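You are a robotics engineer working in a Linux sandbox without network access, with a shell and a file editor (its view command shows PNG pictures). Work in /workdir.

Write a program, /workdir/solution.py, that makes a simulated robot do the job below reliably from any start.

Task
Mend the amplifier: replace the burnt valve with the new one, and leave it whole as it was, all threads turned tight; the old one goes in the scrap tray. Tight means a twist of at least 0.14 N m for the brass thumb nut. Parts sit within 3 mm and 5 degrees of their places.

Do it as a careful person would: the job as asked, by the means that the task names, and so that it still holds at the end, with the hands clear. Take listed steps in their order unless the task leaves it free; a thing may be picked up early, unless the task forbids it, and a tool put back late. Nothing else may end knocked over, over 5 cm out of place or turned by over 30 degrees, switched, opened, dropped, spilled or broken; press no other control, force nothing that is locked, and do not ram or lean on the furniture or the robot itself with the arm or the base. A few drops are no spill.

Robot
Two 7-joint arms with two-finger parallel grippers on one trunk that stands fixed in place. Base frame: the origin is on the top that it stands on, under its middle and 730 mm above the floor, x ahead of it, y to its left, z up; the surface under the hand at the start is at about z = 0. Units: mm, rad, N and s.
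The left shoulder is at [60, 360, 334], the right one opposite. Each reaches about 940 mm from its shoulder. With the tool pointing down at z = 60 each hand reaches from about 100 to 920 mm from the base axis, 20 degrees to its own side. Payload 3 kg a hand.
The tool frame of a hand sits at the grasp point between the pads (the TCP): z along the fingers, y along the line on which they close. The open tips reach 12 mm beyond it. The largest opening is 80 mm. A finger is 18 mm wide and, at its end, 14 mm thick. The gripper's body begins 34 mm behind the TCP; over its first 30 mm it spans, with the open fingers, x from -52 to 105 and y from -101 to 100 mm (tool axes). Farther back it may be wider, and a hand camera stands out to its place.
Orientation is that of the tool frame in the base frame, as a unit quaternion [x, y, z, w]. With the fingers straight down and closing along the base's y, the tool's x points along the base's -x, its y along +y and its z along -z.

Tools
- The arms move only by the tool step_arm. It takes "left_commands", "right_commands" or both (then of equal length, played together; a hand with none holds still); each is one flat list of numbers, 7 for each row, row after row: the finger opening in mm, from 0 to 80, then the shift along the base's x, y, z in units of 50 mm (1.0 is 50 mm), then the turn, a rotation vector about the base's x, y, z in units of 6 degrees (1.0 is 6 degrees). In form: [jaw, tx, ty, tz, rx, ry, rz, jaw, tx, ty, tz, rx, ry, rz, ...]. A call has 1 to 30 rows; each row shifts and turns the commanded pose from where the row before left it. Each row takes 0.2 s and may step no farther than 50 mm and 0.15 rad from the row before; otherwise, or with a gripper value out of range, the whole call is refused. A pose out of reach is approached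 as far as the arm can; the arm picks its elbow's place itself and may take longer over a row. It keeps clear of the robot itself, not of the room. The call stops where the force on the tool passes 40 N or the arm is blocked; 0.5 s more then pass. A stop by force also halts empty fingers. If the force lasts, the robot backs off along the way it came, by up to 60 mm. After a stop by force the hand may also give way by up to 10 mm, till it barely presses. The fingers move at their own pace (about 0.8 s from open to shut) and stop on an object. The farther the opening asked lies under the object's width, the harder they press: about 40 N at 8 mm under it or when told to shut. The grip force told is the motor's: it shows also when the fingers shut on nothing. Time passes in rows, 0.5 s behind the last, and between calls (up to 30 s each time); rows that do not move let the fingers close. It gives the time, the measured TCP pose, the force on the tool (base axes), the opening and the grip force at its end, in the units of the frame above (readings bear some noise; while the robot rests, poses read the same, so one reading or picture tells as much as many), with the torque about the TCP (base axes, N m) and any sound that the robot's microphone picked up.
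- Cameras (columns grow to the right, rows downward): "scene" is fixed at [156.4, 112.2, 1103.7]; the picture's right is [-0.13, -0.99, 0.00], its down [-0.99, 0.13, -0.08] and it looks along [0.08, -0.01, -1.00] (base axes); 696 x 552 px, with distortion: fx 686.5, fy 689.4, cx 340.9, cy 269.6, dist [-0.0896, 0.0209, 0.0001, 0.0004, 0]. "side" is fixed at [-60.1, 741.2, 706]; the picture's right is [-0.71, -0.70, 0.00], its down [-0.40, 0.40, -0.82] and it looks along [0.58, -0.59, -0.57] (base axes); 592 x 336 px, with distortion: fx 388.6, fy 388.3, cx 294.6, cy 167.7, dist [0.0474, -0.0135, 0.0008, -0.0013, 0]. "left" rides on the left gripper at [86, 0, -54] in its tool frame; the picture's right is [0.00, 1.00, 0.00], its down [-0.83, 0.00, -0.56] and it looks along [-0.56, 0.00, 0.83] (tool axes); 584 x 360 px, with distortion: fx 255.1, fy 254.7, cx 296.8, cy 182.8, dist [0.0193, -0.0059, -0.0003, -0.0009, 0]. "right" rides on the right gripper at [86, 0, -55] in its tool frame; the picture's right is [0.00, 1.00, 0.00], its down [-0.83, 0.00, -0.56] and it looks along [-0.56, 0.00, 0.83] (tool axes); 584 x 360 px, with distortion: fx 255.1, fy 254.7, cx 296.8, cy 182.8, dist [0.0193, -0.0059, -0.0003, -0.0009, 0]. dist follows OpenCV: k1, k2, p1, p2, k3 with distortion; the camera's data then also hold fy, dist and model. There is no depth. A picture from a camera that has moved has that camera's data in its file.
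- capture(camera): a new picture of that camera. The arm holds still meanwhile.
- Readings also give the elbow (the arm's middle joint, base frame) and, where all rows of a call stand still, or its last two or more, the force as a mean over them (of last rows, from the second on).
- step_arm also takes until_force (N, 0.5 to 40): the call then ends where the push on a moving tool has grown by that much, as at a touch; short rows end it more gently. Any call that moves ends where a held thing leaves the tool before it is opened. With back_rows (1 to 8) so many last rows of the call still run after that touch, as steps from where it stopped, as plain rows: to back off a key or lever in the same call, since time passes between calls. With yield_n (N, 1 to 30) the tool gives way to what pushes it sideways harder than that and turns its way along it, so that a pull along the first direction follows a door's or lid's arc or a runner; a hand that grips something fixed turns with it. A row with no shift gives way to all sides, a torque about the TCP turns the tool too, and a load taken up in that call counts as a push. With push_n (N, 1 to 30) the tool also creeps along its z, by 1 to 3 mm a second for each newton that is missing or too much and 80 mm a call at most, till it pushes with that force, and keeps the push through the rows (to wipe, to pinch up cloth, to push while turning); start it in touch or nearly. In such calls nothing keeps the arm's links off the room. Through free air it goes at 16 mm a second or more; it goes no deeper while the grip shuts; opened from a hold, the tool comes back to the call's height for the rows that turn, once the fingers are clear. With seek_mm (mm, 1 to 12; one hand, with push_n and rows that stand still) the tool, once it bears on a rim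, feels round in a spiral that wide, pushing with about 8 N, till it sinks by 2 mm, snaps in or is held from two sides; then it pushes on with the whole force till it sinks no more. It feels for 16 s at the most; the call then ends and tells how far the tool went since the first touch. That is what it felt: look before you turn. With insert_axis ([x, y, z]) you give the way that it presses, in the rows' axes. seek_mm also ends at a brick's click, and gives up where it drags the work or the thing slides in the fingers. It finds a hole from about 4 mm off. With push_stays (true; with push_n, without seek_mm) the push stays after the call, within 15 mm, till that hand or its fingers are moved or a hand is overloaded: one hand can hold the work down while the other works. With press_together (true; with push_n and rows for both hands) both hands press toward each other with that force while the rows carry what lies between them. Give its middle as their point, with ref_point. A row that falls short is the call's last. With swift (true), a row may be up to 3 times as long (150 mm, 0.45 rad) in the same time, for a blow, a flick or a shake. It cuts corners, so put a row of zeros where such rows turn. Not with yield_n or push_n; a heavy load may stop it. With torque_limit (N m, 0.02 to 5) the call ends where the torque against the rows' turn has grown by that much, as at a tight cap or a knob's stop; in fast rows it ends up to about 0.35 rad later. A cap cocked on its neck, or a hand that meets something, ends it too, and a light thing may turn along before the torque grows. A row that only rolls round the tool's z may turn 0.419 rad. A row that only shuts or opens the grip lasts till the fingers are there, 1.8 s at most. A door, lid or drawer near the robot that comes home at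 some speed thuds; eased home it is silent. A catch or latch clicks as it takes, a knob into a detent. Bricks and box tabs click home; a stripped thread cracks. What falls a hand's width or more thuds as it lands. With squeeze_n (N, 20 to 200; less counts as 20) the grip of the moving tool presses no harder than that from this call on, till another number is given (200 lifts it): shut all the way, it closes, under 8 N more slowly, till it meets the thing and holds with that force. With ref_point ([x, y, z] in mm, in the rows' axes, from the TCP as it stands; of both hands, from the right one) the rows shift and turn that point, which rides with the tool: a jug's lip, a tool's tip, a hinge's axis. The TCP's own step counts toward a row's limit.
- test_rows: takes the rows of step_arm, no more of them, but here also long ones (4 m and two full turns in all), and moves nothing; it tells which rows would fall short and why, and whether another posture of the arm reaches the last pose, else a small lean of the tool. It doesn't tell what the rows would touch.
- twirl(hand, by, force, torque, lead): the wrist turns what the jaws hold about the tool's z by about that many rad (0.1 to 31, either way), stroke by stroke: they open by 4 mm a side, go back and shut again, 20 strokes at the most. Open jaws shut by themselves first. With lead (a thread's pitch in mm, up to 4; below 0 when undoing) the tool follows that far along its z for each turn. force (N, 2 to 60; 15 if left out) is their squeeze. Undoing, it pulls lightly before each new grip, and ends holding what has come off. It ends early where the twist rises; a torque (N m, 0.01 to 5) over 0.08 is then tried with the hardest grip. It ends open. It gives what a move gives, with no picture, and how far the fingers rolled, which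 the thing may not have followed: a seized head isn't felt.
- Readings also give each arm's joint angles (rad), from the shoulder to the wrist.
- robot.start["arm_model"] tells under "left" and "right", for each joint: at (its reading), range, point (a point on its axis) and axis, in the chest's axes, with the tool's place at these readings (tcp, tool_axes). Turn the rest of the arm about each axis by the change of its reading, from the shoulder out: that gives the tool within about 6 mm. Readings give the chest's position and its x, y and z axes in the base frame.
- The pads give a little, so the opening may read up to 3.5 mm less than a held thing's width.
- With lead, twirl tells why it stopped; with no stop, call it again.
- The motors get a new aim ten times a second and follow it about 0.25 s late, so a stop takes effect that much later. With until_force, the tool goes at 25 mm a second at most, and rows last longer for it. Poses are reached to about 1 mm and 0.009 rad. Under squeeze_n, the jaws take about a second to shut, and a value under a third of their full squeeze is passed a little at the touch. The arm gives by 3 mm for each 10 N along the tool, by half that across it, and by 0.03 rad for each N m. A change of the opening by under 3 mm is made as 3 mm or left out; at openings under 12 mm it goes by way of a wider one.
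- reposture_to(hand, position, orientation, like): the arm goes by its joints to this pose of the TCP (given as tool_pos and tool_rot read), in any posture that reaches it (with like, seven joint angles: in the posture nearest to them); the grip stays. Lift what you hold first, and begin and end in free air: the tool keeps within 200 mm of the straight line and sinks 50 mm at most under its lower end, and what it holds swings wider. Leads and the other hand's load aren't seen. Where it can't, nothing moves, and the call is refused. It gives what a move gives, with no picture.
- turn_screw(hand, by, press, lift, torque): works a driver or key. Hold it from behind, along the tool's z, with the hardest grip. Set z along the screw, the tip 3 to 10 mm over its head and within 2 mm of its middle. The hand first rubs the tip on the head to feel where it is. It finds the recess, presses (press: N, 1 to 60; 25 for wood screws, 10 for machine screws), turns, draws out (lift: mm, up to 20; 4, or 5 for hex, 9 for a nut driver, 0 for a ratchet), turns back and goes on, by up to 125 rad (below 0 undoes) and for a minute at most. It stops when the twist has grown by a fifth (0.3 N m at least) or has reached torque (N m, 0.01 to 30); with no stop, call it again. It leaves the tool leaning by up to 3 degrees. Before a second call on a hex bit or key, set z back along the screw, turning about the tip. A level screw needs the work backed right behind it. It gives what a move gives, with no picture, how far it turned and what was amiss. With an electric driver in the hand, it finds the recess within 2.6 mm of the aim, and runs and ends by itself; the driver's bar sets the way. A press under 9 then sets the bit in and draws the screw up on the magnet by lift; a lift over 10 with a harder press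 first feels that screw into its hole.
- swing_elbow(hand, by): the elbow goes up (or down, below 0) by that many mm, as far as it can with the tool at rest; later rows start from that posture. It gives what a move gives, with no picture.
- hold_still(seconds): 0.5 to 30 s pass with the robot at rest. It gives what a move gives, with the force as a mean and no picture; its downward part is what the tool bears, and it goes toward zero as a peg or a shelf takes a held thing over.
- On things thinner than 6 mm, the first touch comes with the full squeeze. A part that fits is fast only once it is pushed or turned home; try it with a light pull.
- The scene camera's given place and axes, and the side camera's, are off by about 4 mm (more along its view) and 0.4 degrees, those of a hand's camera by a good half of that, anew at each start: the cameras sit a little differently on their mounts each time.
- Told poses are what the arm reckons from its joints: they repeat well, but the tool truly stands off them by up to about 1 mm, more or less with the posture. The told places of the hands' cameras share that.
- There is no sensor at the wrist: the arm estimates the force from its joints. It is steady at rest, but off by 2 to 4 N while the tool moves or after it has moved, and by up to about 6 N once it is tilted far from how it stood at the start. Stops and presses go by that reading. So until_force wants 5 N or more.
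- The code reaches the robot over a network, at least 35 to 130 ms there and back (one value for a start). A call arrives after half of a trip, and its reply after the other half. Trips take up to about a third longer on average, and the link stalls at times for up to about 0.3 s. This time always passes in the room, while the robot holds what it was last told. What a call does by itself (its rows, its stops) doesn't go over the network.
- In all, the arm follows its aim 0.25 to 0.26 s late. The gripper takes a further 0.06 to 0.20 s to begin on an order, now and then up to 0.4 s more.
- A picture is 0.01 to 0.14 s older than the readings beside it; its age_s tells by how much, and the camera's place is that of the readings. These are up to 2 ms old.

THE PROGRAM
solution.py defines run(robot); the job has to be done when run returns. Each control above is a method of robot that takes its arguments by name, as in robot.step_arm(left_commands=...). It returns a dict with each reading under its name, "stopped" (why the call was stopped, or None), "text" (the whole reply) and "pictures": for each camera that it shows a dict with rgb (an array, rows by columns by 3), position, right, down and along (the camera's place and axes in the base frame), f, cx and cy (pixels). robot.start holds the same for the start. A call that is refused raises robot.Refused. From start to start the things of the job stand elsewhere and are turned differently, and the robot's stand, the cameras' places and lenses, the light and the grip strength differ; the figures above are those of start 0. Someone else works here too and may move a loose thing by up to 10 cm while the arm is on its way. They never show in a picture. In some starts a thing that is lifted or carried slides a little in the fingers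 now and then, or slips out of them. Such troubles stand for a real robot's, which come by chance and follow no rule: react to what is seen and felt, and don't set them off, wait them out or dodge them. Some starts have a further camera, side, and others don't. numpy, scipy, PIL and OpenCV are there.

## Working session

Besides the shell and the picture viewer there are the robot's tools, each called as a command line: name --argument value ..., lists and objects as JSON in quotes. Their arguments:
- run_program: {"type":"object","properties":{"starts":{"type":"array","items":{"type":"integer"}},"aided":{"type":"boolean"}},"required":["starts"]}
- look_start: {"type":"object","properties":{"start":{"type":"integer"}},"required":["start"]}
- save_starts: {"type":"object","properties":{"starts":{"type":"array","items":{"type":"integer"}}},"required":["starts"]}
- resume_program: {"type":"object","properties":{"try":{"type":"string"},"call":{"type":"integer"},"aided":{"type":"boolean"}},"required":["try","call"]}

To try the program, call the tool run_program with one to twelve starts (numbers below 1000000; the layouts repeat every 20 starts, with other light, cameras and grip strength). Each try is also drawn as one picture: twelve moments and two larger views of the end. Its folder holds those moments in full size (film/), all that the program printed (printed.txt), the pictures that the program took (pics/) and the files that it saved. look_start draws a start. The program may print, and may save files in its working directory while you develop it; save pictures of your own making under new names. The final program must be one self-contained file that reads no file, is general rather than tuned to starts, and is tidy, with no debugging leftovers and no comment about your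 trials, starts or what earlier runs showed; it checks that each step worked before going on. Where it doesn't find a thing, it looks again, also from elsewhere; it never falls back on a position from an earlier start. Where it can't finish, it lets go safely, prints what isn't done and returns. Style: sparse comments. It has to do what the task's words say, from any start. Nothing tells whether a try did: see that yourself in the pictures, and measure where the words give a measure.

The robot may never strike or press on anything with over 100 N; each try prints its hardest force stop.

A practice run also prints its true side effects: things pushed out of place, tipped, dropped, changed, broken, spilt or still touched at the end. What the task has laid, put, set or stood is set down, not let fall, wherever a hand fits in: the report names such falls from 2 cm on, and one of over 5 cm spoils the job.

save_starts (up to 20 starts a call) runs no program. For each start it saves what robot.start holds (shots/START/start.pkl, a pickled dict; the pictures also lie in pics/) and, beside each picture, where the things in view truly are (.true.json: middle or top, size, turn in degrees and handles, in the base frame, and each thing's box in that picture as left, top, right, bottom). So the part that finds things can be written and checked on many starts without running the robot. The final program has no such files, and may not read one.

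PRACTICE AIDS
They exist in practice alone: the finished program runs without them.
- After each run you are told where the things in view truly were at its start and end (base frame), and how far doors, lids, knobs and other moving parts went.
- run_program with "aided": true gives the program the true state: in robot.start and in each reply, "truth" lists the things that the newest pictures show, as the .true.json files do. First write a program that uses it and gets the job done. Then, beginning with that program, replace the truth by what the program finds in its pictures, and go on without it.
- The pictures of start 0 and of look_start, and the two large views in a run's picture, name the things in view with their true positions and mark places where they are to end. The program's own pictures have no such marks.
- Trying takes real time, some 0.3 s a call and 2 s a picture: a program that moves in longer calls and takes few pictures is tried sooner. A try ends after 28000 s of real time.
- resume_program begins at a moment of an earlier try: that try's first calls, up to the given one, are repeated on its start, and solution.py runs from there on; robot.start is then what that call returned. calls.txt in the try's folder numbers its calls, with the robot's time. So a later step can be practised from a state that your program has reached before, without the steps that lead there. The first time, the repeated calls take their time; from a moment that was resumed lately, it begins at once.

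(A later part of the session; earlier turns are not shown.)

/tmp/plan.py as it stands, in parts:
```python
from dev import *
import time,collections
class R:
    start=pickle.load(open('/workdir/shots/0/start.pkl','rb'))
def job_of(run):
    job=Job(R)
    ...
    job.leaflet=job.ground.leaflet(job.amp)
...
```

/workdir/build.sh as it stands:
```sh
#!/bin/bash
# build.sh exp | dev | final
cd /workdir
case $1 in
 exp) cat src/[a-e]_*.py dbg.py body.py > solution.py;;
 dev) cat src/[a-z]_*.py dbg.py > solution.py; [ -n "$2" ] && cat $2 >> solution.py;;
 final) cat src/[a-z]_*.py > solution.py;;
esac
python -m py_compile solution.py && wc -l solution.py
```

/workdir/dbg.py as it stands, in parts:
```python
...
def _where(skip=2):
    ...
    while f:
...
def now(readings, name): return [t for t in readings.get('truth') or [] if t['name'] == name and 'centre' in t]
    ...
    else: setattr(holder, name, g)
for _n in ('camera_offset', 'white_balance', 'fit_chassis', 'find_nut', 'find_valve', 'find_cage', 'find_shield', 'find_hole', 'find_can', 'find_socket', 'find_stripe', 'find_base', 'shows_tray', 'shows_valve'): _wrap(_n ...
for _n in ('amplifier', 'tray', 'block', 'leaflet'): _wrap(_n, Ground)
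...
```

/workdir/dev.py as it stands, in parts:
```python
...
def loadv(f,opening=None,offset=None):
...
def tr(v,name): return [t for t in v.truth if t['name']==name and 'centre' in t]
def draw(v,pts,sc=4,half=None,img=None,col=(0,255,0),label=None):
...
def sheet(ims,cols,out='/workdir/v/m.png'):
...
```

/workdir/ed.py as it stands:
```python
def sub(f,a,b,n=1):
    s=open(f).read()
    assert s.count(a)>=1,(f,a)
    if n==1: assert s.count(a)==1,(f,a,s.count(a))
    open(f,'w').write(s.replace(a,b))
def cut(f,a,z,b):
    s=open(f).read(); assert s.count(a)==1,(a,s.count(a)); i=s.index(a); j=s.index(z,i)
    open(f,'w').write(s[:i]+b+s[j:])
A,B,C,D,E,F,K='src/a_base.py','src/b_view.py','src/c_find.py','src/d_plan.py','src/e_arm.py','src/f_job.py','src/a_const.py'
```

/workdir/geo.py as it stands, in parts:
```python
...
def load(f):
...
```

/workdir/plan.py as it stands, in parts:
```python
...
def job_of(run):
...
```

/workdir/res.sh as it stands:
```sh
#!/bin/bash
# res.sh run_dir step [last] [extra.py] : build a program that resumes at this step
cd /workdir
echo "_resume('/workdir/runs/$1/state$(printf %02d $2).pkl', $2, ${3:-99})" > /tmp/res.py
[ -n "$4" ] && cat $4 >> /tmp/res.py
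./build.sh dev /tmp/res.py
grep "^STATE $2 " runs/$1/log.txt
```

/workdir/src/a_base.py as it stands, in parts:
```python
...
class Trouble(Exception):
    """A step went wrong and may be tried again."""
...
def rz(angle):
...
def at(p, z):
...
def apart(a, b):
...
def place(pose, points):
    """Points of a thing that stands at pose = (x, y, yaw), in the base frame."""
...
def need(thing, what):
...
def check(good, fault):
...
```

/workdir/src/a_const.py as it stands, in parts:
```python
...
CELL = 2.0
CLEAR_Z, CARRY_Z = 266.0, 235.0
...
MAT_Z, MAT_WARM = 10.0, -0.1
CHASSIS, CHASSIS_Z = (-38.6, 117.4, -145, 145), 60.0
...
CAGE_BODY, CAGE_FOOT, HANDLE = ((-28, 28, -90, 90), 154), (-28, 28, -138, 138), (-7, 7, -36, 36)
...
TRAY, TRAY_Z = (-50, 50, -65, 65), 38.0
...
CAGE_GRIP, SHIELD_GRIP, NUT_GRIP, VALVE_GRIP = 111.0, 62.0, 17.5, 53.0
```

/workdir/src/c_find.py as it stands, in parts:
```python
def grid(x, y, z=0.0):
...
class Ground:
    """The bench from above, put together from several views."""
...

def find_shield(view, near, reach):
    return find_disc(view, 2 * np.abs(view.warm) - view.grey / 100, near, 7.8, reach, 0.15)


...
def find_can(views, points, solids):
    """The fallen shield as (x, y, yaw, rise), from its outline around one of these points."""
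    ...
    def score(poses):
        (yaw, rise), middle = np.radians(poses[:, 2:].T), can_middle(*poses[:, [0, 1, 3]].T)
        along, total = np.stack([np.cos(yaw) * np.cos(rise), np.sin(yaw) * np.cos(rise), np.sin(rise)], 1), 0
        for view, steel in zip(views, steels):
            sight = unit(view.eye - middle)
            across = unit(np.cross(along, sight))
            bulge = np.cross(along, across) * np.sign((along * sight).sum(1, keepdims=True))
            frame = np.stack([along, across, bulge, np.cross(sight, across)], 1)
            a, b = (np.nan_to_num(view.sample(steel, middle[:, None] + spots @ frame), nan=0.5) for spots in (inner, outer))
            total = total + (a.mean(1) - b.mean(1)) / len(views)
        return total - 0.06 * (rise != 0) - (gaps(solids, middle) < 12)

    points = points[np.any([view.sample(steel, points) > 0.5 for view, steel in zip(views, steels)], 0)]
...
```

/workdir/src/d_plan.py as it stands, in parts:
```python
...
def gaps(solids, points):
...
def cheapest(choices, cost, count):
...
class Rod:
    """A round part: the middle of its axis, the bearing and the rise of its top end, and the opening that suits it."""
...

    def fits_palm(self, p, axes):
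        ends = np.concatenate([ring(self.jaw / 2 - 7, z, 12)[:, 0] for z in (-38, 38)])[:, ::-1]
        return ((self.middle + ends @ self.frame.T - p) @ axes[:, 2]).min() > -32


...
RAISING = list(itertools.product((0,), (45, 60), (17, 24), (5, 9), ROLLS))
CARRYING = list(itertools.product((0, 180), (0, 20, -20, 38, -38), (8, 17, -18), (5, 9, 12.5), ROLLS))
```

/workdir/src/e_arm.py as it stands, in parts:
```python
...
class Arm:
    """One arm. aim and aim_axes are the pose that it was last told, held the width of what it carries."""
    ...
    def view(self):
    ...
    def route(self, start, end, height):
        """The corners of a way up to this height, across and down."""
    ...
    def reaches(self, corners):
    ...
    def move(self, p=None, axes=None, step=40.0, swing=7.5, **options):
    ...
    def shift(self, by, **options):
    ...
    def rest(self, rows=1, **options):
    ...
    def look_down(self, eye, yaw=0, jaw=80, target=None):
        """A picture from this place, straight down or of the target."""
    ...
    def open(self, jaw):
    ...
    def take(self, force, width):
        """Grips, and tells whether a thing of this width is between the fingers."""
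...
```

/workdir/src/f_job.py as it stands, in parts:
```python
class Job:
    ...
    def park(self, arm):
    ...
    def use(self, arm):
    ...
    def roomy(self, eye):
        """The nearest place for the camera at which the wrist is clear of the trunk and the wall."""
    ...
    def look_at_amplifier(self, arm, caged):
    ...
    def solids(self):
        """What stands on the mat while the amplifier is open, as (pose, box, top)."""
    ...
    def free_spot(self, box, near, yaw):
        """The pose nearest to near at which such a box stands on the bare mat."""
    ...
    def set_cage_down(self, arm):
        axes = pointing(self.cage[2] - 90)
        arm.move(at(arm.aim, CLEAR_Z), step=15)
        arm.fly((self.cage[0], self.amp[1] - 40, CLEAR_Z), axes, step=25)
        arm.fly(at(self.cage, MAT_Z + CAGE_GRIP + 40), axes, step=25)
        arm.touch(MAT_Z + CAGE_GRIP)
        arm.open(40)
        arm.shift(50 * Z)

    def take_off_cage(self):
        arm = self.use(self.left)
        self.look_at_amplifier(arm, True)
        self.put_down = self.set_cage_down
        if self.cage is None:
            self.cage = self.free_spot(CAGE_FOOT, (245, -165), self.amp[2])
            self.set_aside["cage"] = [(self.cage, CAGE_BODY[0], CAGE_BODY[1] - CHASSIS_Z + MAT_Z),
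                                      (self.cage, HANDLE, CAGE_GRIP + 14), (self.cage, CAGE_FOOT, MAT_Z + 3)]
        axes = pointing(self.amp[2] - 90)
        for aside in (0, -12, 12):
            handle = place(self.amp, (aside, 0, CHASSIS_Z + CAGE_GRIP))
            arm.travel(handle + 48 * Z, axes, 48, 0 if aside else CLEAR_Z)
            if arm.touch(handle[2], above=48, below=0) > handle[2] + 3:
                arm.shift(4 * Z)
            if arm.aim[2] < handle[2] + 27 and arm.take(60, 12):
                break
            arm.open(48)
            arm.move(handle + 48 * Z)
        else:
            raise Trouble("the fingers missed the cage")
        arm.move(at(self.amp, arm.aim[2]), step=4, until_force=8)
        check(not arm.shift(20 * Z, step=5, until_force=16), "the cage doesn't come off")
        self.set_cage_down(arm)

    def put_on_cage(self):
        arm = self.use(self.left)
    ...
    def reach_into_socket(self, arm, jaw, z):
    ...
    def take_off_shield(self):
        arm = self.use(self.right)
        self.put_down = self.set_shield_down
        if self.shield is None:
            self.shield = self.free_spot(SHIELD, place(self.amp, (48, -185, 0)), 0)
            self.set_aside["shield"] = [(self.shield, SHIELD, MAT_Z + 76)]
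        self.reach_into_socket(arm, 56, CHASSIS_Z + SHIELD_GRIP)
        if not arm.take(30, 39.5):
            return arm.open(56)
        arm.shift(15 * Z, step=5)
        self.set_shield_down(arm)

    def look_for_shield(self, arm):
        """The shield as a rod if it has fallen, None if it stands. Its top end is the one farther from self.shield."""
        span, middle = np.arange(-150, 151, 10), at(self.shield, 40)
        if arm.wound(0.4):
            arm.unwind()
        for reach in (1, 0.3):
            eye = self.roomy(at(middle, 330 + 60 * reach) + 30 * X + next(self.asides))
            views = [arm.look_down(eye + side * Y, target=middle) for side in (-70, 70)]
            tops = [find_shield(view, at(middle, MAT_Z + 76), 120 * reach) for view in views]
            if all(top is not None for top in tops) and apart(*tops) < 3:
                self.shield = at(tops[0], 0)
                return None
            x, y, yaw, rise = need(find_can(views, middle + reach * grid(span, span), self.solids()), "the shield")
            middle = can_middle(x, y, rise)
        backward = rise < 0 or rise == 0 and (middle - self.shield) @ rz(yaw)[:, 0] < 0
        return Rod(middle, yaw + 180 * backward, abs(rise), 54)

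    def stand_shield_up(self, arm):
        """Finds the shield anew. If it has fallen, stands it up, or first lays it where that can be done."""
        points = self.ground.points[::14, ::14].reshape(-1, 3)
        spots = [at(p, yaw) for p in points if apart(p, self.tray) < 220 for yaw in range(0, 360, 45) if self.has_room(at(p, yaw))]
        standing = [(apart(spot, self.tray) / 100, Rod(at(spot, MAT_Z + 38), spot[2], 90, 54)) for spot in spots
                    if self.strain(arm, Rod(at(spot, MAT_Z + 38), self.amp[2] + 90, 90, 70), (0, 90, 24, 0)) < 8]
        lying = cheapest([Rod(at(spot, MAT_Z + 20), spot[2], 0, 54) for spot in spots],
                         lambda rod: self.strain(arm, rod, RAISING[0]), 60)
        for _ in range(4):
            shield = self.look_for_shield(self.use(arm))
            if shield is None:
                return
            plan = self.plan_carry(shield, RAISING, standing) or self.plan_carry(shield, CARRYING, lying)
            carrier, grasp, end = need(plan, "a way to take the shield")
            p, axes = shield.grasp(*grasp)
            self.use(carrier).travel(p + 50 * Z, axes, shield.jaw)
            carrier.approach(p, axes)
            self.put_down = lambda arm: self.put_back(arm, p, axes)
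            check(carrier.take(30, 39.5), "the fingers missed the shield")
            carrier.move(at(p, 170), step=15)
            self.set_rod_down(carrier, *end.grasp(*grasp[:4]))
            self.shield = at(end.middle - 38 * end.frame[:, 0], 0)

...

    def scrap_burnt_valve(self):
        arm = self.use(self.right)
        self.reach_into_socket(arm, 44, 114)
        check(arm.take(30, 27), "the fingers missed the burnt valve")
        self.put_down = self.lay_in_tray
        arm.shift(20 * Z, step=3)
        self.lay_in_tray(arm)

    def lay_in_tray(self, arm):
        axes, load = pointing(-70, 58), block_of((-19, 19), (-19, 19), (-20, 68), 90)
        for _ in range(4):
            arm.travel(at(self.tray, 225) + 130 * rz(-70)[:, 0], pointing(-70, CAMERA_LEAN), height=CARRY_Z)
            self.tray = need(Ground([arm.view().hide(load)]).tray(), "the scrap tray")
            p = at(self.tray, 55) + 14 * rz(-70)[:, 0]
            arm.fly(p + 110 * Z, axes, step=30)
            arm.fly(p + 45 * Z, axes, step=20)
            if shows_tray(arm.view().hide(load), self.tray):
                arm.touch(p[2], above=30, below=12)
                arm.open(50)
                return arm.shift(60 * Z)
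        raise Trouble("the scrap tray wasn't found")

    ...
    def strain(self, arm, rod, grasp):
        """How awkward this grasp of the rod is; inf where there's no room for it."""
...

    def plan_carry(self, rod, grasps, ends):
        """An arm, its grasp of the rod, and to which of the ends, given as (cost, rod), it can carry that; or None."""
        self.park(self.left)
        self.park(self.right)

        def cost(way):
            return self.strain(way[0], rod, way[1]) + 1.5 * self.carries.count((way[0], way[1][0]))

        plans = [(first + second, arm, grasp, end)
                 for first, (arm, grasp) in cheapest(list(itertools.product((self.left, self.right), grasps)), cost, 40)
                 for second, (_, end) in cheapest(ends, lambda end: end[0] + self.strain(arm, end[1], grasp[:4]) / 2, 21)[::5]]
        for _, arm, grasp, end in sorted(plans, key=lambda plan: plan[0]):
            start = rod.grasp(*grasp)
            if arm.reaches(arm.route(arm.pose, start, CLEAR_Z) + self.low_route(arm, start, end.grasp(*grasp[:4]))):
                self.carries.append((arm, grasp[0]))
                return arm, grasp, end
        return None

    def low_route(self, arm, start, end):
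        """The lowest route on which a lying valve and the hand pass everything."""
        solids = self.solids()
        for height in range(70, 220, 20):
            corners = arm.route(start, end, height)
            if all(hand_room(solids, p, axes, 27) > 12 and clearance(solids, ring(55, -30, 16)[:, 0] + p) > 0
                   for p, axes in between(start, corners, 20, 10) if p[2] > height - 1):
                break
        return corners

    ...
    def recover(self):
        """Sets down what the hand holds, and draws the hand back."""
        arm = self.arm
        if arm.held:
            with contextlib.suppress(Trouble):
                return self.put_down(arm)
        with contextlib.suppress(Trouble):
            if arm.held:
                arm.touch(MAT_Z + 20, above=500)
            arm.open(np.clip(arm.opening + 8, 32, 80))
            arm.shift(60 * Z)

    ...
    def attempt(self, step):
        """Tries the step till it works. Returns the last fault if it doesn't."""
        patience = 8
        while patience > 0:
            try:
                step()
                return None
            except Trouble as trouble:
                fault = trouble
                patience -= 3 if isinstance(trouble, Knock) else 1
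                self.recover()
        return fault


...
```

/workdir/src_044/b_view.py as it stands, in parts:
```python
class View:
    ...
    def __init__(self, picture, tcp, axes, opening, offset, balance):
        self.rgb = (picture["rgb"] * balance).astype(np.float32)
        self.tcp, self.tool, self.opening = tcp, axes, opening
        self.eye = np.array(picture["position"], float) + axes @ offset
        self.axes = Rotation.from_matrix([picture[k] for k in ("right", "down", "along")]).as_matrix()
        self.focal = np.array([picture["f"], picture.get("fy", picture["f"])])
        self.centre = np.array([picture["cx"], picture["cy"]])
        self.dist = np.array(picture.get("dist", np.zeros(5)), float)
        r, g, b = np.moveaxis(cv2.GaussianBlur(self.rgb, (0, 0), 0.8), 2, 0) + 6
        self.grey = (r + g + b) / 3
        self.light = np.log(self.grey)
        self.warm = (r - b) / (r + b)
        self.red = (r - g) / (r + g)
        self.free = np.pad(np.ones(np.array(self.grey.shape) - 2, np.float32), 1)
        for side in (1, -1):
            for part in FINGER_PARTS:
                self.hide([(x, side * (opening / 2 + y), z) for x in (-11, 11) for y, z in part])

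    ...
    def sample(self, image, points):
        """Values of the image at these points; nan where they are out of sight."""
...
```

```bash
cd /workdir && cat > t.py <<'E'
from ed import *
sub(C,'''        return total - 0.06 * (rise != 0) - (gaps(solids, middle) < 12)
''','''        unsupported = gaps(solids, middle + 38 * along * np.sign(rise)[:, None]) > 30
        return total - (0.06 + 0.3 * unsupported) * (rise != 0) - (gaps(solids, middle) < 12)
''')
sub(F,'''        backward = rise < 0 or rise == 0 and (middle - self.shield) @ rz(yaw)[:, 0] < 0
        return Rod(middle, yaw + 180 * backward, abs(rise), 54)
''','''        backward = (rise if abs(rise) > 25 else (middle - self.shield) @ rz(yaw)[:, 0]) < 0
        return Rod(middle, yaw + 180, -rise, 54) if backward else Rod(middle, yaw, rise, 54)
''')
sub(F,'plan = self.plan_carry(shield, RAISING, standing) or self.plan_carry(shield, CARRYING, lying)','plan = self.plan_carry(shield, RAISING, standing, 110) or self.plan_carry(shield, CARRYING, lying, 110)')
sub(F,'carrier.move(at(p, 170), step=15)','carrier.shift(110 * Z, step=15)')
cut(F,'    def plan_carry(self','    def low_route','''    def plan_carry(self, rod, grasps, ends, lift=0):
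        """An arm, its grasp of the rod, and to which of the ends, given as (cost, rod), it can carry that; or None."""
        self.park(self.left)
        self.park(self.right)

        def grasp_cost(way):
            arm, grasp = way
            return self.strain(arm, rod, grasp) + 1.5 * sum(old[:2] == (arm, grasp[0]) for old in self.carries)

        def end_cost(arm, grasp, cost, end):
            return cost + self.strain(arm, end, grasp[:4]) / 2 + sum(old[2].is_near(end) for old in self.carries)

        plans = [(first + second, arm, grasp, end)
                 for first, (arm, grasp) in cheapest(list(itertools.product((self.left, self.right), grasps)), grasp_cost, 40)
                 for second, (_, end) in cheapest(ends, lambda end: end_cost(arm, grasp, *end), 21)[::5]]
        for _, arm, grasp, end in sorted(plans, key=lambda plan: plan[0]):
            start, (p, axes) = rod.grasp(*grasp), end.grasp(*grasp[:4])
            lifted = start[0] + lift * Z, start[1]
            if arm.reaches(arm.route(arm.pose, start, CLEAR_Z) + [lifted] + self.low_route(arm, lifted, (p - 10 * Z, axes))):
                self.carries.append((arm, grasp[0], end))
                return arm, grasp, end
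        return None

''')
sub(D,'''    def fits_palm(''','''    def is_near(self, other):
        return apart(self.middle, other.middle) < 45 and np.allclose(self.frame, other.frame, atol=0.6)

    def fits_palm(''')
E
python t.py; cat > t.py <<'E'
from plan import *
import dev
job=job_of('044_start100'); job.set_aside.pop('shield')
for run in ('050_start100','049_start25'):
  job=job_of('044'+run[3:]); job.set_aside.pop('shield')
  fs=[f for f in sorted(glob.glob(f'runs/{run}/p*')) if f.endswith('.pkl') and 'look_for_shield' in pickle.load(open(f,'rb'))['where']]
  for a,b in zip(fs[::2],fs[1::2]):
    vs=[loadv(a),loadv(b)]; T=tr(vs[0],'valve shield')[0]; near=np.array(T['centre'])+[13,-24,0]
    span=np.arange(-150,151,10.); pts=(at(near,40)+grid(span,span))
    print(a[5:25],find_can(vs,pts,job.solids()), T['centre'],T['yaw'],T['tilt'])
E
python t.py;  ./res.sh 044_start100 7 8
```

```text
050_start100/p0318_r [313.75 -59.   177.75  40.12] [313.0, -58.0, 49.0] -91.0 51
050_start100/p0323_r [314.5  -58.5  177.    42.38] [313.0, -58.0, 49.0] -91.0 51
050_start100/p0350_r [ 576.   -239.25   91.25    0.  ] [576.0, -237.0, 30.0] 0.0 90
050_start100/p0354_r [ 576.5  -239.5   270.25    0.  ] [576.0, -237.0, 30.0] 0.0 90
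050_start100/p0378_r [ 573.   -238.75   86.      0.  ] [574.0, -235.0, 30.0] -5.0 90
050_start100/p0382_r [ 573.25 -235.    265.25    0.  ] [574.0, -235.0, 30.0] -5.0 90
050_start100/p0407_r [ 573.25 -236.5   266.38    0.  ] [574.0, -234.0, 30.0] -5.0 90
050_start100/p0411_r [ 573.25 -234.25   85.62    0.  ] [574.0, -234.0, 30.0] -5.0 90
050_start100/p0436_r [ 572.   -235.75   86.75    0.  ] [573.0, -233.0, 30.0] -5.0 90
050_start100/p0440_r [ 572.75 -237.5    85.62    0.  ] [573.0, -233.0, 30.0] -5.0 90
050_start100/p0465_r [ 571.75 -235.75   86.      0.  ] [573.0, -233.0, 30.0] -4.0 90
050_start100/p0469_r [ 572.5 -232.5   86.     0. ] [573.0, -233.0, 30.0] -4.0 90
050_start100/p0485_r [ 593.5  -170.5    72.88    0.  ] [594.0, -169.0, 30.0] -17.0 90
050_start100/p0489_r [ 593.25 -171.5    73.25    0.  ] [594.0, -169.0, 30.0] -17.0 90
050_start100/p0512_r [ 544.75 -213.25  269.75    0.  ] [545.0, -211.0, 30.0] 180.0 90
050_start100/p0516_r [ 545.   -213.5   269.75    0.  ] [545.0, -211.0, 30.0] 180.0 90
050_start100/p0541_r [ 548.5  -213.     90.12    0.  ] [549.0, -210.0, 30.0] 180.0 90
050_start100/p0545_r [ 548.   -210.75   90.12    0.  ] [549.0, -210.0, 30.0] 180.0 90
049_start25/p0292_r_ [ 313.25 -111.75  179.25   43.5 ] [311.0, -111.0, 50.0] -92.0 49
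049_start25/p0297_r_ [ 314.25 -111.5   179.25   45.12] [311.0, -111.0, 50.0] -92.0 49
049_start25/p0321_r_ [ 580.5  -265.75  270.5     0.  ] [580.0, -264.0, 30.0] 0.0 90
049_start25/p0325_r_ [ 580.75 -266.75  270.5     0.  ] [580.0, -264.0, 30.0] 0.0 90
049_start25/p0347_r_ None [548.0, -208.0, 48.0] 179.0 0
1533 solution.py
STATE 7 call 299
```

resume_program --try "044_start100" --call 299 --aided true

```text
start 100: the program ran to its end; ended at 610 s after 100 calls; force stops 0; side effects: none; picture: runs/051_start100/film.png
truly, at the start (base frame, mm): valve cage middle [352.0, 125.0, 117.0], turned -90.0 degrees; new valve middle [389.0, 397.0, 25.0], turned -123.0 degrees; output valve middle [352.0, 125.0, 93.0], turned -90.0 degrees; rectifier valve middle [352.0, 69.0, 90.0], turned -90.0 degrees; valve shield middle [352.0, 181.0, 98.0], turned -90.0 degrees; brass thumb nut middle [352.0, 249.0, 70.0], turned -90.0 degrees; brass thumb nut middle [352.0, 1.0, 70.0], turned -90.0 degrees; scrap tray top [439.0, -165.0, 14.0], turned -90.0 degrees; leaflet middle [604.0, 125.0, 143.0], turned -90.0 degrees; scrap tray middle [439.0, -165.0, 24.0], turned -90.0 degrees; amplifier chassis middle [385.0, 125.0, 66.0], turned -90.0 degrees; blue job board middle [440.0, 125.0, 13.0], turned -90.0 degrees
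truly, at the end (base frame, mm): valve cage middle [245.0, -141.0, 67.0], turned -90.0 degrees; new valve middle [353.0, 181.0, 88.0], turned -90.0 degrees; output valve middle [353.0, 125.0, 93.0], turned -90.0 degrees; rectifier valve middle [353.0, 69.0, 90.0], turned -90.0 degrees; valve shield middle [353.0, 181.0, 98.0], turned 138.0 degrees; brass thumb nut middle [383.0, 257.0, 67.0], turned -63.0 degrees; brass thumb nut middle [382.0, -7.0, 67.0], turned 147.0 degrees; burnt valve middle [434.0, -151.0, 29.0], turned -72.0 degrees; scrap tray top [439.0, -165.0, 14.0], turned -90.0 degrees
! 314 ['put_on_shield', 'take_shield'] the fingers missed the shield
```

```bash
cd /workdir && cat > /tmp/inj.py <<'E'
_steps0 = Job.steps
Job.steps = lambda self: _steps0(self)[:6]
_take0 = Arm.take
_done = set()
def _take(self, force, width):
    r = _take0(self, force, width)
    w = _where()
    if r and 'scrap_burnt_valve' in w and 'b' not in _done:
        _done.add('b')
        h = [14, 18, 22, 27, 33, 40][int(abs(self.robot.start['left_tool_pos'][0]) * 10) % 6]
        self.shift(h * Z, step=3)
        self.open(40); self.held = None
        self.rest(5); self.shift(40 * Z); self.view()
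        t = now(self.readings, 'burnt valve')
        print('inject', h, t and (t[0]['centre'], t[0]['tilt']))
        raise Trouble('injected slip')
    return r
Arm.take = _take
E
./build.sh dev /tmp/inj.py; python - <<'E'
import pickle,glob
for s in range(20):
    try: d=pickle.load(open(f'/workdir/shots/{s}/start.pkl','rb')); print(s,int(abs(d['left_tool_pos'][0])*10)%6,end='; ')
    except Exception as e: pass
E
```

```text
1550 solution.py
0 3; 1 0; 2 4; 3 2; 4 2; 5 0; 6 1; 7 4; 8 4; 9 1; 10 1; 11 5; 12 1; 13 5; 14 1; 15 5; 16 2; 17 0; 18 4; 19 1; 
```

run_program --starts '[0,1,2,3,6,11]' --aided true

```text
start 0: the program ran to its end; ended at 312 s after 203 calls; force stops 0; side effects: none; picture: runs/052_start0/film.png
truly, at the start (base frame, mm): valve cage middle [352.0, 125.0, 117.0], turned -90.0 degrees; new valve middle [389.0, 397.0, 25.0], turned -123.0 degrees; output valve middle [352.0, 125.0, 93.0], turned -90.0 degrees; rectifier valve middle [352.0, 69.0, 90.0], turned -90.0 degrees; valve shield middle [352.0, 181.0, 98.0], turned -90.0 degrees; brass thumb nut middle [352.0, 249.0, 70.0], turned -90.0 degrees; brass thumb nut middle [352.0, 1.0, 70.0], turned -90.0 degrees; scrap tray top [439.0, -165.0, 14.0], turned -90.0 degrees; leaflet middle [604.0, 125.0, 143.0], turned -90.0 degrees; scrap tray middle [439.0, -165.0, 24.0], turned -90.0 degrees; amplifier chassis middle [385.0, 125.0, 66.0], turned -90.0 degrees
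truly, at the end (base frame, mm): valve cage middle [245.0, -141.0, 67.0], turned -90.0 degrees; new valve middle [389.0, 397.0, 25.0], turned -123.0 degrees; output valve middle [353.0, 125.0, 93.0], turned -90.0 degrees; rectifier valve middle [353.0, 69.0, 90.0], turned -90.0 degrees; valve shield middle [403.0, -59.0, 48.0], turned -90.0 degrees; brass thumb nut middle [383.0, 258.0, 67.0], turned -126.0 degrees; brass thumb nut middle [381.0, -7.0, 67.0], turned -10.0 degrees; burnt valve middle [435.0, -175.0, 28.0], turned -152.0 degrees; scrap tray top [439.0, -164.0, 14.0], turned -90.0 degrees
inject 27 ([352.0, 181.0, 99.0], 0)
! 178 ['scrap_burnt_valve'] injected slip

start 1: the program ran to its end; ended at 308 s after 203 calls; force stops 0; side effects: none; picture: runs/052_start1/film.png
truly, at the start (base frame, mm): valve cage middle [352.0, 75.0, 117.0], turned -90.0 degrees; new valve middle [261.0, 184.0, 25.0], turned -173.0 degrees; output valve middle [352.0, 75.0, 93.0], turned -90.0 degrees; rectifier valve middle [352.0, 19.0, 90.0], turned -90.0 degrees; valve shield middle [352.0, 131.0, 98.0], turned -90.0 degrees; brass thumb nut middle [352.0, 199.0, 70.0], turned -90.0 degrees; brass thumb nut middle [352.0, -49.0, 70.0], turned -90.0 degrees; scrap tray top [439.0, -215.0, 14.0], turned -90.0 degrees; leaflet middle [604.0, 75.0, 143.0], turned -90.0 degrees; scrap tray middle [439.0, -215.0, 24.0], turned -90.0 degrees; amplifier chassis middle [385.0, 75.0, 66.0], turned -90.0 degrees; blue job board middle [440.0, 75.0, 13.0], turned -90.0 degrees
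truly, at the end (base frame, mm): valve cage middle [245.0, -166.0, 67.0], turned -90.0 degrees; new valve middle [261.0, 184.0, 25.0], turned -173.0 degrees; output valve middle [353.0, 75.0, 93.0], turned -90.0 degrees; rectifier valve middle [353.0, 19.0, 90.0], turned -90.0 degrees; valve shield middle [398.0, -108.0, 48.0], turned -90.0 degrees; brass thumb nut middle [383.0, 205.0, 67.0], turned 143.0 degrees; brass thumb nut middle [381.0, -58.0, 67.0], turned 88.0 degrees; burnt valve middle [435.0, -228.0, 28.0], turned -155.0 degrees; scrap tray top [440.0, -215.0, 14.0], turned -90.0 degrees
inject 14 ([353.0, 131.0, 99.0], 0)
! 178 ['scrap_burnt_valve'] injected slip

start 2: the program ran to its end; ended at 405 s after 250 calls; force stops 0; side effects: none; picture: runs/052_start2/film.png
truly, at the start (base frame, mm): valve cage middle [352.0, 75.0, 117.0], turned -90.0 degrees; new valve middle [353.0, 257.0, 25.0], turned -56.0 degrees; output valve middle [352.0, 75.0, 93.0], turned -90.0 degrees; rectifier valve middle [352.0, 19.0, 90.0], turned -90.0 degrees; valve shield middle [352.0, 131.0, 98.0], turned -90.0 degrees; brass thumb nut middle [352.0, 199.0, 70.0], turned -90.0 degrees; brass thumb nut middle [352.0, -49.0, 70.0], turned -90.0 degrees; scrap tray top [439.0, -215.0, 14.0], turned -90.0 degrees; leaflet middle [604.0, 75.0, 143.0], turned -90.0 degrees; scrap tray middle [439.0, -215.0, 24.0], turned -90.0 degrees; amplifier chassis middle [385.0, 75.0, 66.0], turned -90.0 degrees
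truly, at the end (base frame, mm): valve cage middle [244.0, -166.0, 67.0], turned -90.0 degrees; new valve middle [353.0, 257.0, 25.0], turned -56.0 degrees; output valve middle [353.0, 75.0, 93.0], turned -90.0 degrees; rectifier valve middle [353.0, 19.0, 90.0], turned -90.0 degrees; valve shield middle [400.0, -109.0, 48.0], turned -90.0 degrees; brass thumb nut middle [384.0, 208.0, 67.0], turned -120.0 degrees; brass thumb nut middle [382.0, -58.0, 67.0], turned -125.0 degrees; burnt valve middle [402.0, 111.0, 74.0], turned -108.0 degrees; scrap tray top [439.0, -215.0, 14.0], turned -90.0 degrees
inject 33 ([402.0, 111.0, 74.0], 94)
! 181 ['scrap_burnt_valve'] injected slip
! 190 ['scrap_burnt_valve', 'check'] the fingers missed the burnt valve
! 199 ['scrap_burnt_valve', 'check'] the fingers missed the burnt valve
! 208 ['scrap_burnt_valve', 'check'] the fingers missed the burnt valve
! 217 ['scrap_burnt_valve', 'check'] the fingers missed the burnt valve
! 226 ['scrap_burnt_valve', 'check'] the fingers missed the burnt valve
! 235 ['scrap_burnt_valve', 'check'] the fingers missed the burnt valve
! 244 ['scrap_burnt_valve', 'check'] the fingers missed the burnt valve
Stopped because the fingers missed the burnt valve. Not done: put the burnt valve in the scrap tray

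start 3: the program ran to its end; ended at 383 s after 247 calls; force stops 0; side effects: burnt valve was dropped, not set down; picture: runs/052_start3/film.png
truly, at the start (base frame, mm): valve cage middle [352.0, 25.0, 117.0], turned -90.0 degrees; new valve middle [390.0, 294.0, 25.0], turned 89.0 degrees; output valve middle [352.0, 25.0, 93.0], turned -90.0 degrees; rectifier valve middle [353.0, -31.0, 90.0], turned -90.0 degrees; valve shield middle [352.0, 81.0, 98.0], turned -90.0 degrees; brass thumb nut middle [352.0, 149.0, 70.0], turned -90.0 degrees; brass thumb nut middle [353.0, -99.0, 70.0], turned -90.0 degrees; scrap tray top [440.0, -265.0, 14.0], turned -90.0 degrees; leaflet middle [604.0, 25.0, 143.0], turned -90.0 degrees; scrap tray middle [440.0, -265.0, 24.0], turned -90.0 degrees; amplifier chassis middle [385.0, 25.0, 66.0], turned -90.0 degrees; blue job board middle [440.0, 25.0, 13.0], turned -90.0 degrees
truly, at the end (base frame, mm): valve cage middle [244.0, -167.0, 67.0], turned -90.0 degrees; new valve middle [390.0, 294.0, 25.0], turned 89.0 degrees; output valve middle [352.0, 25.0, 93.0], turned -90.0 degrees; rectifier valve middle [353.0, -31.0, 90.0], turned -90.0 degrees; valve shield middle [402.0, -160.0, 48.0], turned -90.0 degrees; brass thumb nut middle [385.0, 158.0, 67.0], turned 56.0 degrees; brass thumb nut middle [383.0, -108.0, 67.0], turned 71.0 degrees; burnt valve middle [269.0, -1.0, 25.0], turned -41.0 degrees; scrap tray top [440.0, -265.0, 14.0], turned -90.0 degrees
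inject 22 ([269.0, -2.0, 29.0], 81)
! 178 ['scrap_burnt_valve'] injected slip
! 187 ['scrap_burnt_valve', 'check'] the fingers missed the burnt valve
! 196 ['scrap_burnt_valve', 'check'] the fingers missed the burnt valve
! 205 ['scrap_burnt_valve', 'check'] the fingers missed the burnt valve
! 214 ['scrap_burnt_valve', 'check'] the fingers missed the burnt valve
! 223 ['scrap_burnt_valve', 'check'] the fingers missed the burnt valve
! 232 ['scrap_burnt_valve', 'check'] the fingers missed the burnt valve
! 241 ['scrap_burnt_valve', 'check'] the fingers missed the burnt valve
Stopped because the fingers missed the burnt valve. Not done: put the burnt valve in the scrap tray

start 6: the program ran to its end; ended at 383 s after 247 calls; force stops 0; side effects: none; picture: runs/052_start6/film.png
truly, at the start (base frame, mm): valve cage middle [352.0, 25.0, 117.0], turned -90.0 degrees; new valve middle [262.0, 155.0, 25.0], turned 53.0 degrees; output valve middle [352.0, 25.0, 93.0], turned -90.0 degrees; rectifier valve middle [352.0, -31.0, 90.0], turned -90.0 degrees; valve shield middle [352.0, 81.0, 98.0], turned -90.0 degrees; brass thumb nut middle [352.0, 149.0, 70.0], turned -90.0 degrees; brass thumb nut middle [352.0, -99.0, 70.0], turned -90.0 degrees; scrap tray top [439.0, -265.0, 14.0], turned -90.0 degrees; leaflet middle [604.0, 25.0, 143.0], turned -90.0 degrees; scrap tray middle [439.0, -265.0, 24.0], turned -90.0 degrees; amplifier chassis middle [385.0, 25.0, 66.0], turned -90.0 degrees; blue job board middle [440.0, 25.0, 13.0], turned -90.0 degrees
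truly, at the end (base frame, mm): valve cage middle [243.0, -165.0, 67.0], turned -90.0 degrees; new valve middle [262.0, 155.0, 25.0], turned 53.0 degrees; output valve middle [353.0, 25.0, 93.0], turned -90.0 degrees; rectifier valve middle [353.0, -31.0, 90.0], turned -90.0 degrees; valve shield middle [401.0, -158.0, 48.0], turned -90.0 degrees; brass thumb nut middle [385.0, 153.0, 67.0], turned -100.0 degrees; brass thumb nut middle [383.0, -110.0, 67.0], turned -45.0 degrees; burnt valve middle [383.0, 29.0, 74.0], turned -168.0 degrees; scrap tray top [439.0, -265.0, 14.0], turned -90.0 degrees
inject 18 ([381.0, 35.0, 75.0], 92)
! 178 ['scrap_burnt_valve'] injected slip
! 187 ['scrap_burnt_valve', 'check'] the fingers missed the burnt valve
! 196 ['scrap_burnt_valve', 'check'] the fingers missed the burnt valve
! 205 ['scrap_burnt_valve', 'check'] the fingers missed the burnt valve
! 214 ['scrap_burnt_valve', 'check'] the fingers missed the burnt valve
! 223 ['scrap_burnt_valve', 'check'] the fingers missed the burnt valve
! 232 ['scrap_burnt_valve', 'check'] the fingers missed the burnt valve
! 241 ['scrap_burnt_valve', 'check'] the fingers missed the burnt valve
Stopped because the fingers missed the burnt valve. Not done: put the burnt valve in the scrap tray

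start 11: the program ran to its end; ended at 309 s after 204 calls; force stops 0; side effects: none; picture: runs/052_start11/film.png
truly, at the start (base frame, mm): valve cage middle [352.0, 75.0, 117.0], turned -90.0 degrees; new valve middle [337.0, 367.0, 25.0], turned 105.0 degrees; output valve middle [352.0, 75.0, 93.0], turned -90.0 degrees; rectifier valve middle [352.0, 19.0, 90.0], turned -90.0 degrees; valve shield middle [352.0, 131.0, 98.0], turned -90.0 degrees; brass thumb nut middle [352.0, 199.0, 70.0], turned -90.0 degrees; brass thumb nut middle [352.0, -49.0, 70.0], turned -90.0 degrees; scrap tray top [439.0, -215.0, 14.0], turned -90.0 degrees; scrap tray middle [439.0, -215.0, 24.0], turned -90.0 degrees; leaflet middle [604.0, 75.0, 143.0], turned -90.0 degrees
truly, at the end (base frame, mm): valve cage middle [248.0, -165.0, 67.0], turned -90.0 degrees; new valve middle [337.0, 367.0, 25.0], turned 105.0 degrees; output valve middle [353.0, 75.0, 93.0], turned -90.0 degrees; rectifier valve middle [353.0, 19.0, 90.0], turned -90.0 degrees; valve shield middle [398.0, -110.0, 48.0], turned -90.0 degrees; brass thumb nut middle [383.0, 206.0, 67.0], turned 48.0 degrees; brass thumb nut middle [380.0, -59.0, 67.0], turned -123.0 degrees; burnt valve middle [433.0, -224.0, 28.0], turned -152.0 degrees; scrap tray top [440.0, -215.0, 14.0], turned -90.0 degrees
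inject 40 ([352.0, 131.0, 99.0], 1)
! 179 ['scrap_burnt_valve'] injected slip
```

```bash
cd /workdir && grep -h -A4 "lay_in_tray/g/touch" runs/04[48]_*/log.txt | grep "= touch" | awk '{print $3}' | tr '\n' ' '; cat > t.py <<'E'
from ed import *
sub(C,'def find_shield(view','''def holds_valve(view, tray):
    """Whether a red valve base shows inside the tray."""
    inside = place(tray, grid(np.arange(TRAY[0], TRAY[1], CELL), np.arange(TRAY[2], TRAY[3], CELL), 30))
    return ndimage.binary_opening((view.sample(view.red, inside) > 0.22) & (view.sample(view.yellow, inside) < 0.2)).sum() * CELL ** 2 > 120


def find_shield(view''')
sub(B,'''        self.red = (r - g) / (r + g)
''','''        self.red = (r - g) / (r + g)
        self.yellow = (g - b) / (g + b)
''')
cut(F,'    def scrap_burnt_valve','    def lay_in_tray','''    def scrap_burnt_valve(self):
        arm = self.use(self.right)
        self.reach_into_socket(arm, 44, 114)
        if arm.take(30, 27):
            self.put_down = self.lay_in_tray
            arm.shift(20 * Z, step=3)
            self.lay_in_tray(arm)
        else:
            arm.open(44)
        view = arm.look_down(self.roomy(at(self.tray, 340) + next(self.asides)))
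        self.tray = need(Ground([view]).tray(), "the scrap tray")
        check(holds_valve(view, self.tray), "the burnt valve isn't in the scrap tray")

''')
sub(F,'''        if not arm.take(30, 39.5):
            return arm.open(56)
''','''        if not arm.take(30, 39.5):
            check(arm.opening < 33, "the fingers missed the shield")
            return arm.open(56)
''')
sub(F,'''        arm.open(40)
        arm.shift(50 * Z)

    def take_off_cage(self):
        arm = self.use(self.left)
        self.look_at_amplifier(arm, True)
        self.put_down = self.set_cage_down
        if self.cage is None:
            self.cage = self.free_spot(CAGE_FOOT, (245, -165), self.amp[2])
            self.set_aside["cage"] = [(self.cage, CAGE_BODY[0], CAGE_BODY[1] - CHASSIS_Z + MAT_Z),
                                      (self.cage, HANDLE, CAGE_GRIP + 14), (self.cage, CAGE_FOOT, MAT_Z + 3)]
''','''        arm.open(40)
        self.set_aside["cage"] = [(self.cage, CAGE_BODY[0], CAGE_BODY[1] - CHASSIS_Z + MAT_Z),
                                  (self.cage, HANDLE, CAGE_GRIP + 14), (self.cage, CAGE_FOOT, MAT_Z + 3)]
        arm.shift(50 * Z)

    def take_off_cage(self):
        if "cage" in self.set_aside:
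            return
        arm = self.use(self.left)
        self.look_at_amplifier(arm, True)
        self.cage = self.free_spot(CAGE_FOOT, (245, -165), self.amp[2])
''')
sub(F,'''"the cage doesn't come off")
        self.set_cage_down(arm)
''','''"the cage doesn't come off")
        self.put_down = self.set_cage_down
        self.set_cage_down(arm)
''')
sub(F,'''        if arm.held:
            with contextlib.suppress(Trouble):
                return self.put_down(arm)
''','''        if arm.held and self.put_down:
            with contextlib.suppress(Trouble):
                return self.put_down(arm)
''')
sub(F,'''        while patience > 0:
            try:
''','''        while patience > 0:
            self.put_down = None
            try:
''')
sub('dbg.py',"'shows_valve')","'shows_valve', 'holds_valve')")
E
python t.py; cat > t.py <<'E'
from dev import *
ims=[]
for d in sorted(glob.glob('runs/04[48]_start*')):
    fs=[f for f in sorted(glob.glob(d+'/p*_r_look_down.pkl'))]
    for f,full in ((fs[-1],1),(fs[0],0)):
        v=loadv(f); T=tr(v,'scrap tray')
        tray=Ground([v]).tray()
        if tray is None: print(f,'no tray'); continue
        inside = place(tray, grid(np.arange(TRAY[0], TRAY[1], CELL), np.arange(TRAY[2], TRAY[3], CELL), 30))
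        print(full,ndimage.binary_opening((v.sample(v.red, inside) > 0.22) & (v.sample(v.yellow, inside) < 0.2)).sum() * 4,end=' | ')
        if full: ims.append(draw(v,[at(tray,30)],sc=2,half=60))
sheet(ims,6)
E
python t.py
```

```text
52.9 55.7 54.0 54.2 54.2 55.8 53.4 55.8 54.5 53.9 48.8 54.9 54.8 48.3 55.1 55.3 55.6 54.7 53.9 45.4 53.9 54.4 54.1 55.2 1 312 | 0 0 | 1 136 | 0 0 | 1 192 | 0 0 | 1 244 | 0 0 | 1 352 | 0 0 | 1 308 | 0 0 | 1 232 | 0 0 | 1 184 | 0 0 | 1 240 | 0 0 | 1 204 | 0 0 | 1 360 | 0 0 | 1 252 | 0 0 | 1 324 | 0 0 | 1 300 | 0 0 | 1 264 | 0 0 | 1 232 | 0 0 | 1 236 | 0 0 | 1 216 | 0 0 | 1 184 | 0 0 | 1 220 | 0 0 | 1 192 | 0 0 | 1 220 | 0 0 | 1 152 | 0 0 | 1 256 | 0 0 | 
```

View /workdir/v/m.png

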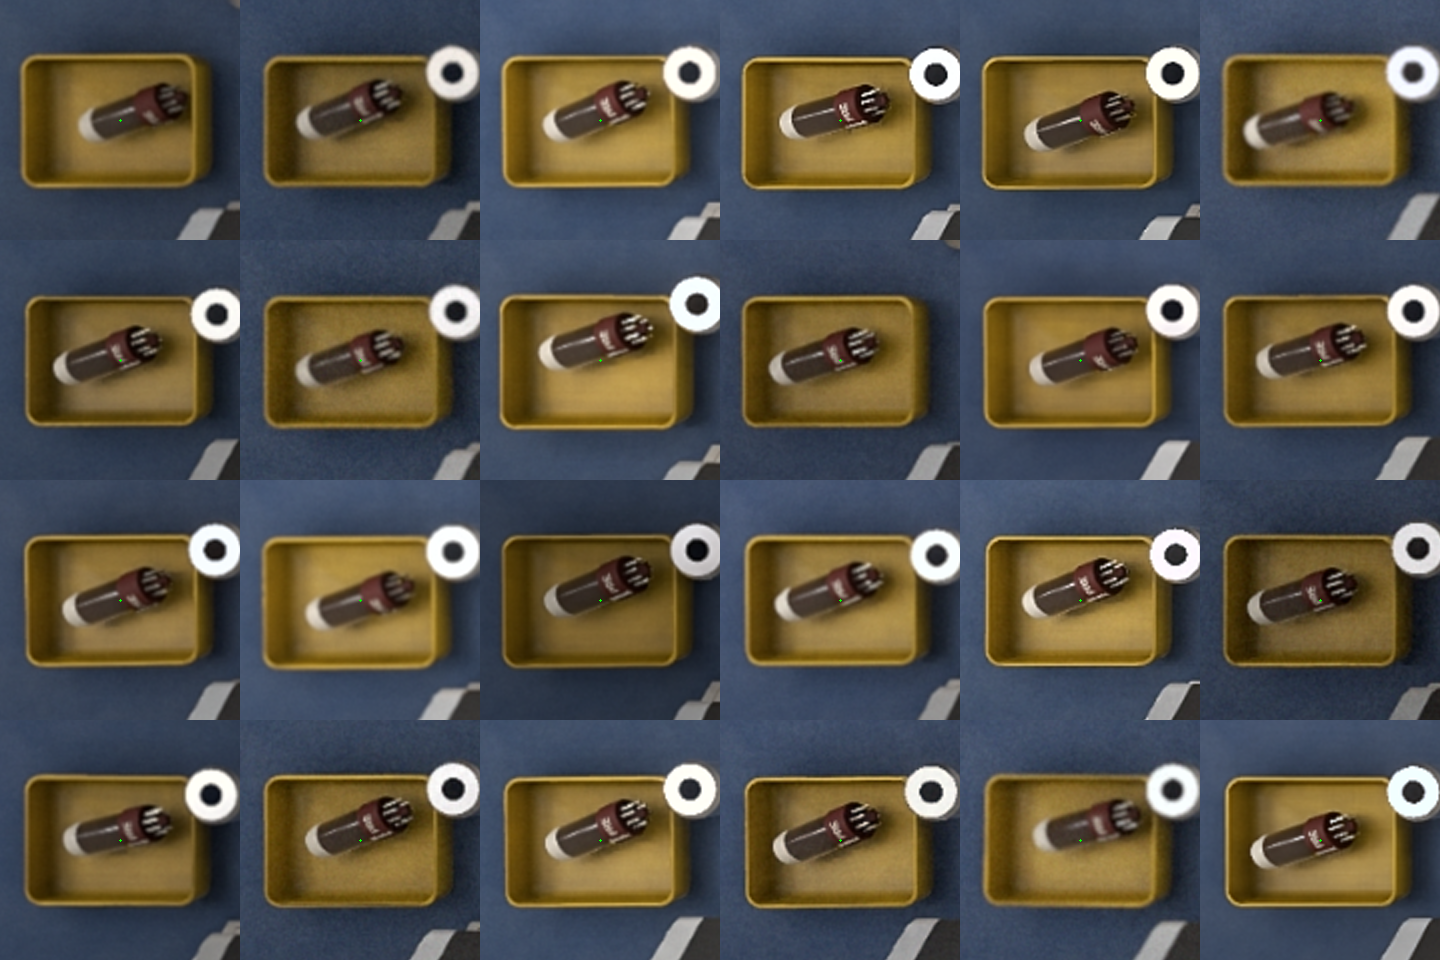

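```bash
cd /workdir && cat > t.py <<'E'
from ed import *
cut(C,'def holds_valve','def find_shield(view','''def holds_valve(view, tray):
    """Whether something of a valve's size covers the yellow floor of the tray."""
    floor = place(tray, grid(np.arange(TRAY[0] + 10, TRAY[1] - 9, CELL), np.arange(TRAY[2] + 10, TRAY[3] - 9, CELL), 30))
    return (view.sample(view.warm, floor) < 0.33).sum() * CELL ** 2 > 700


''')
sub(B,'''        self.yellow = (g - b) / (g + b)
''','')
E
python t.py; cat > t.py <<'E'
from dev import *
for d in sorted(glob.glob('runs/04[48]_start*')):
    fs=[f for f in sorted(glob.glob(d+'/p*_r_look_down.pkl'))]
    for f,full in ((fs[-1],1),(fs[0],0)):
        v=loadv(f); tray=Ground([v]).tray()
        floor = place(tray, grid(np.arange(TRAY[0] + 10, TRAY[1] - 9, CELL), np.arange(TRAY[2] + 10, TRAY[3] - 9, CELL), 30))
        print(full,(v.sample(v.warm, floor) < 0.33).sum() * 4,end=' | ')
E
python t.py
cat > /tmp/inj.py <<'E'
_take0 = Arm.take
_done = set()
def _k(robot, n): return int(abs(robot.start['left_tool_pos'][0]) * 10) % n
def _take(self, force, width):
    r = _take0(self, force, width)
    w = _where()
    if r and 'plug_valve_in' in w and 'n' not in _done:
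        _done.add('n')
        h = [14, 18, 22, 27, 33, 40][_k(self.robot, 6)]
        self.shift(h * Z, step=8)
        self.open(36); self.held = None
        self.rest(5); self.shift(40 * Z); self.view()
        t = now(self.readings, 'new valve')
        print('inject', h, t and (t[0]['centre'], t[0]['yaw'], t[0]['tilt']))
        raise Trouble('injected slip')
    return r
Arm.take = _take
_poc = Job.put_on_cage
def _poc2(self):
    if 'c' not in _done:
        _done.add('c')
        d = [(0, 80, 0), (60, 0, 0), (0, -90, 0), (-50, 50, 12), (50, -60, -15), (30, 30, 25)][_k(self.left.robot, 6)]
        self.cage = self.cage + d; print('cage belief', d)
    return _poc(self)
Job.put_on_cage = _poc2
_steps0 = Job.steps
Job.steps = lambda self: _steps0(self)[:9]
E
./build.sh dev /tmp/inj.py
```

```text
1 1832 | 0 0 | 1 2548 | 0 576 | 1 2176 | 0 112 | 1 1912 | 0 0 | 1 3220 | 0 0 | 1 2392 | 0 0 | 1 4428 | 0 76 | 1 2120 | 0 0 | 1 2160 | 0 0 | 1 1984 | 0 0 | 1 1960 | 0 0 | 1 2092 | 0 0 | 1 3524 | 0 0 | 1 2348 | 0 0 | 1 1888 | 0 0 | 1 2492 | 0 0 | 1 2376 | 0 0 | 1 2208 | 0 0 | 1 2460 | 0 120 | 1 2068 | 0 0 | 1 3592 | 0 4 | 1 3600 | 0 408 | 1 2288 | 0 0 | 1 3204 | 0 0 | 1573 solution.py
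```

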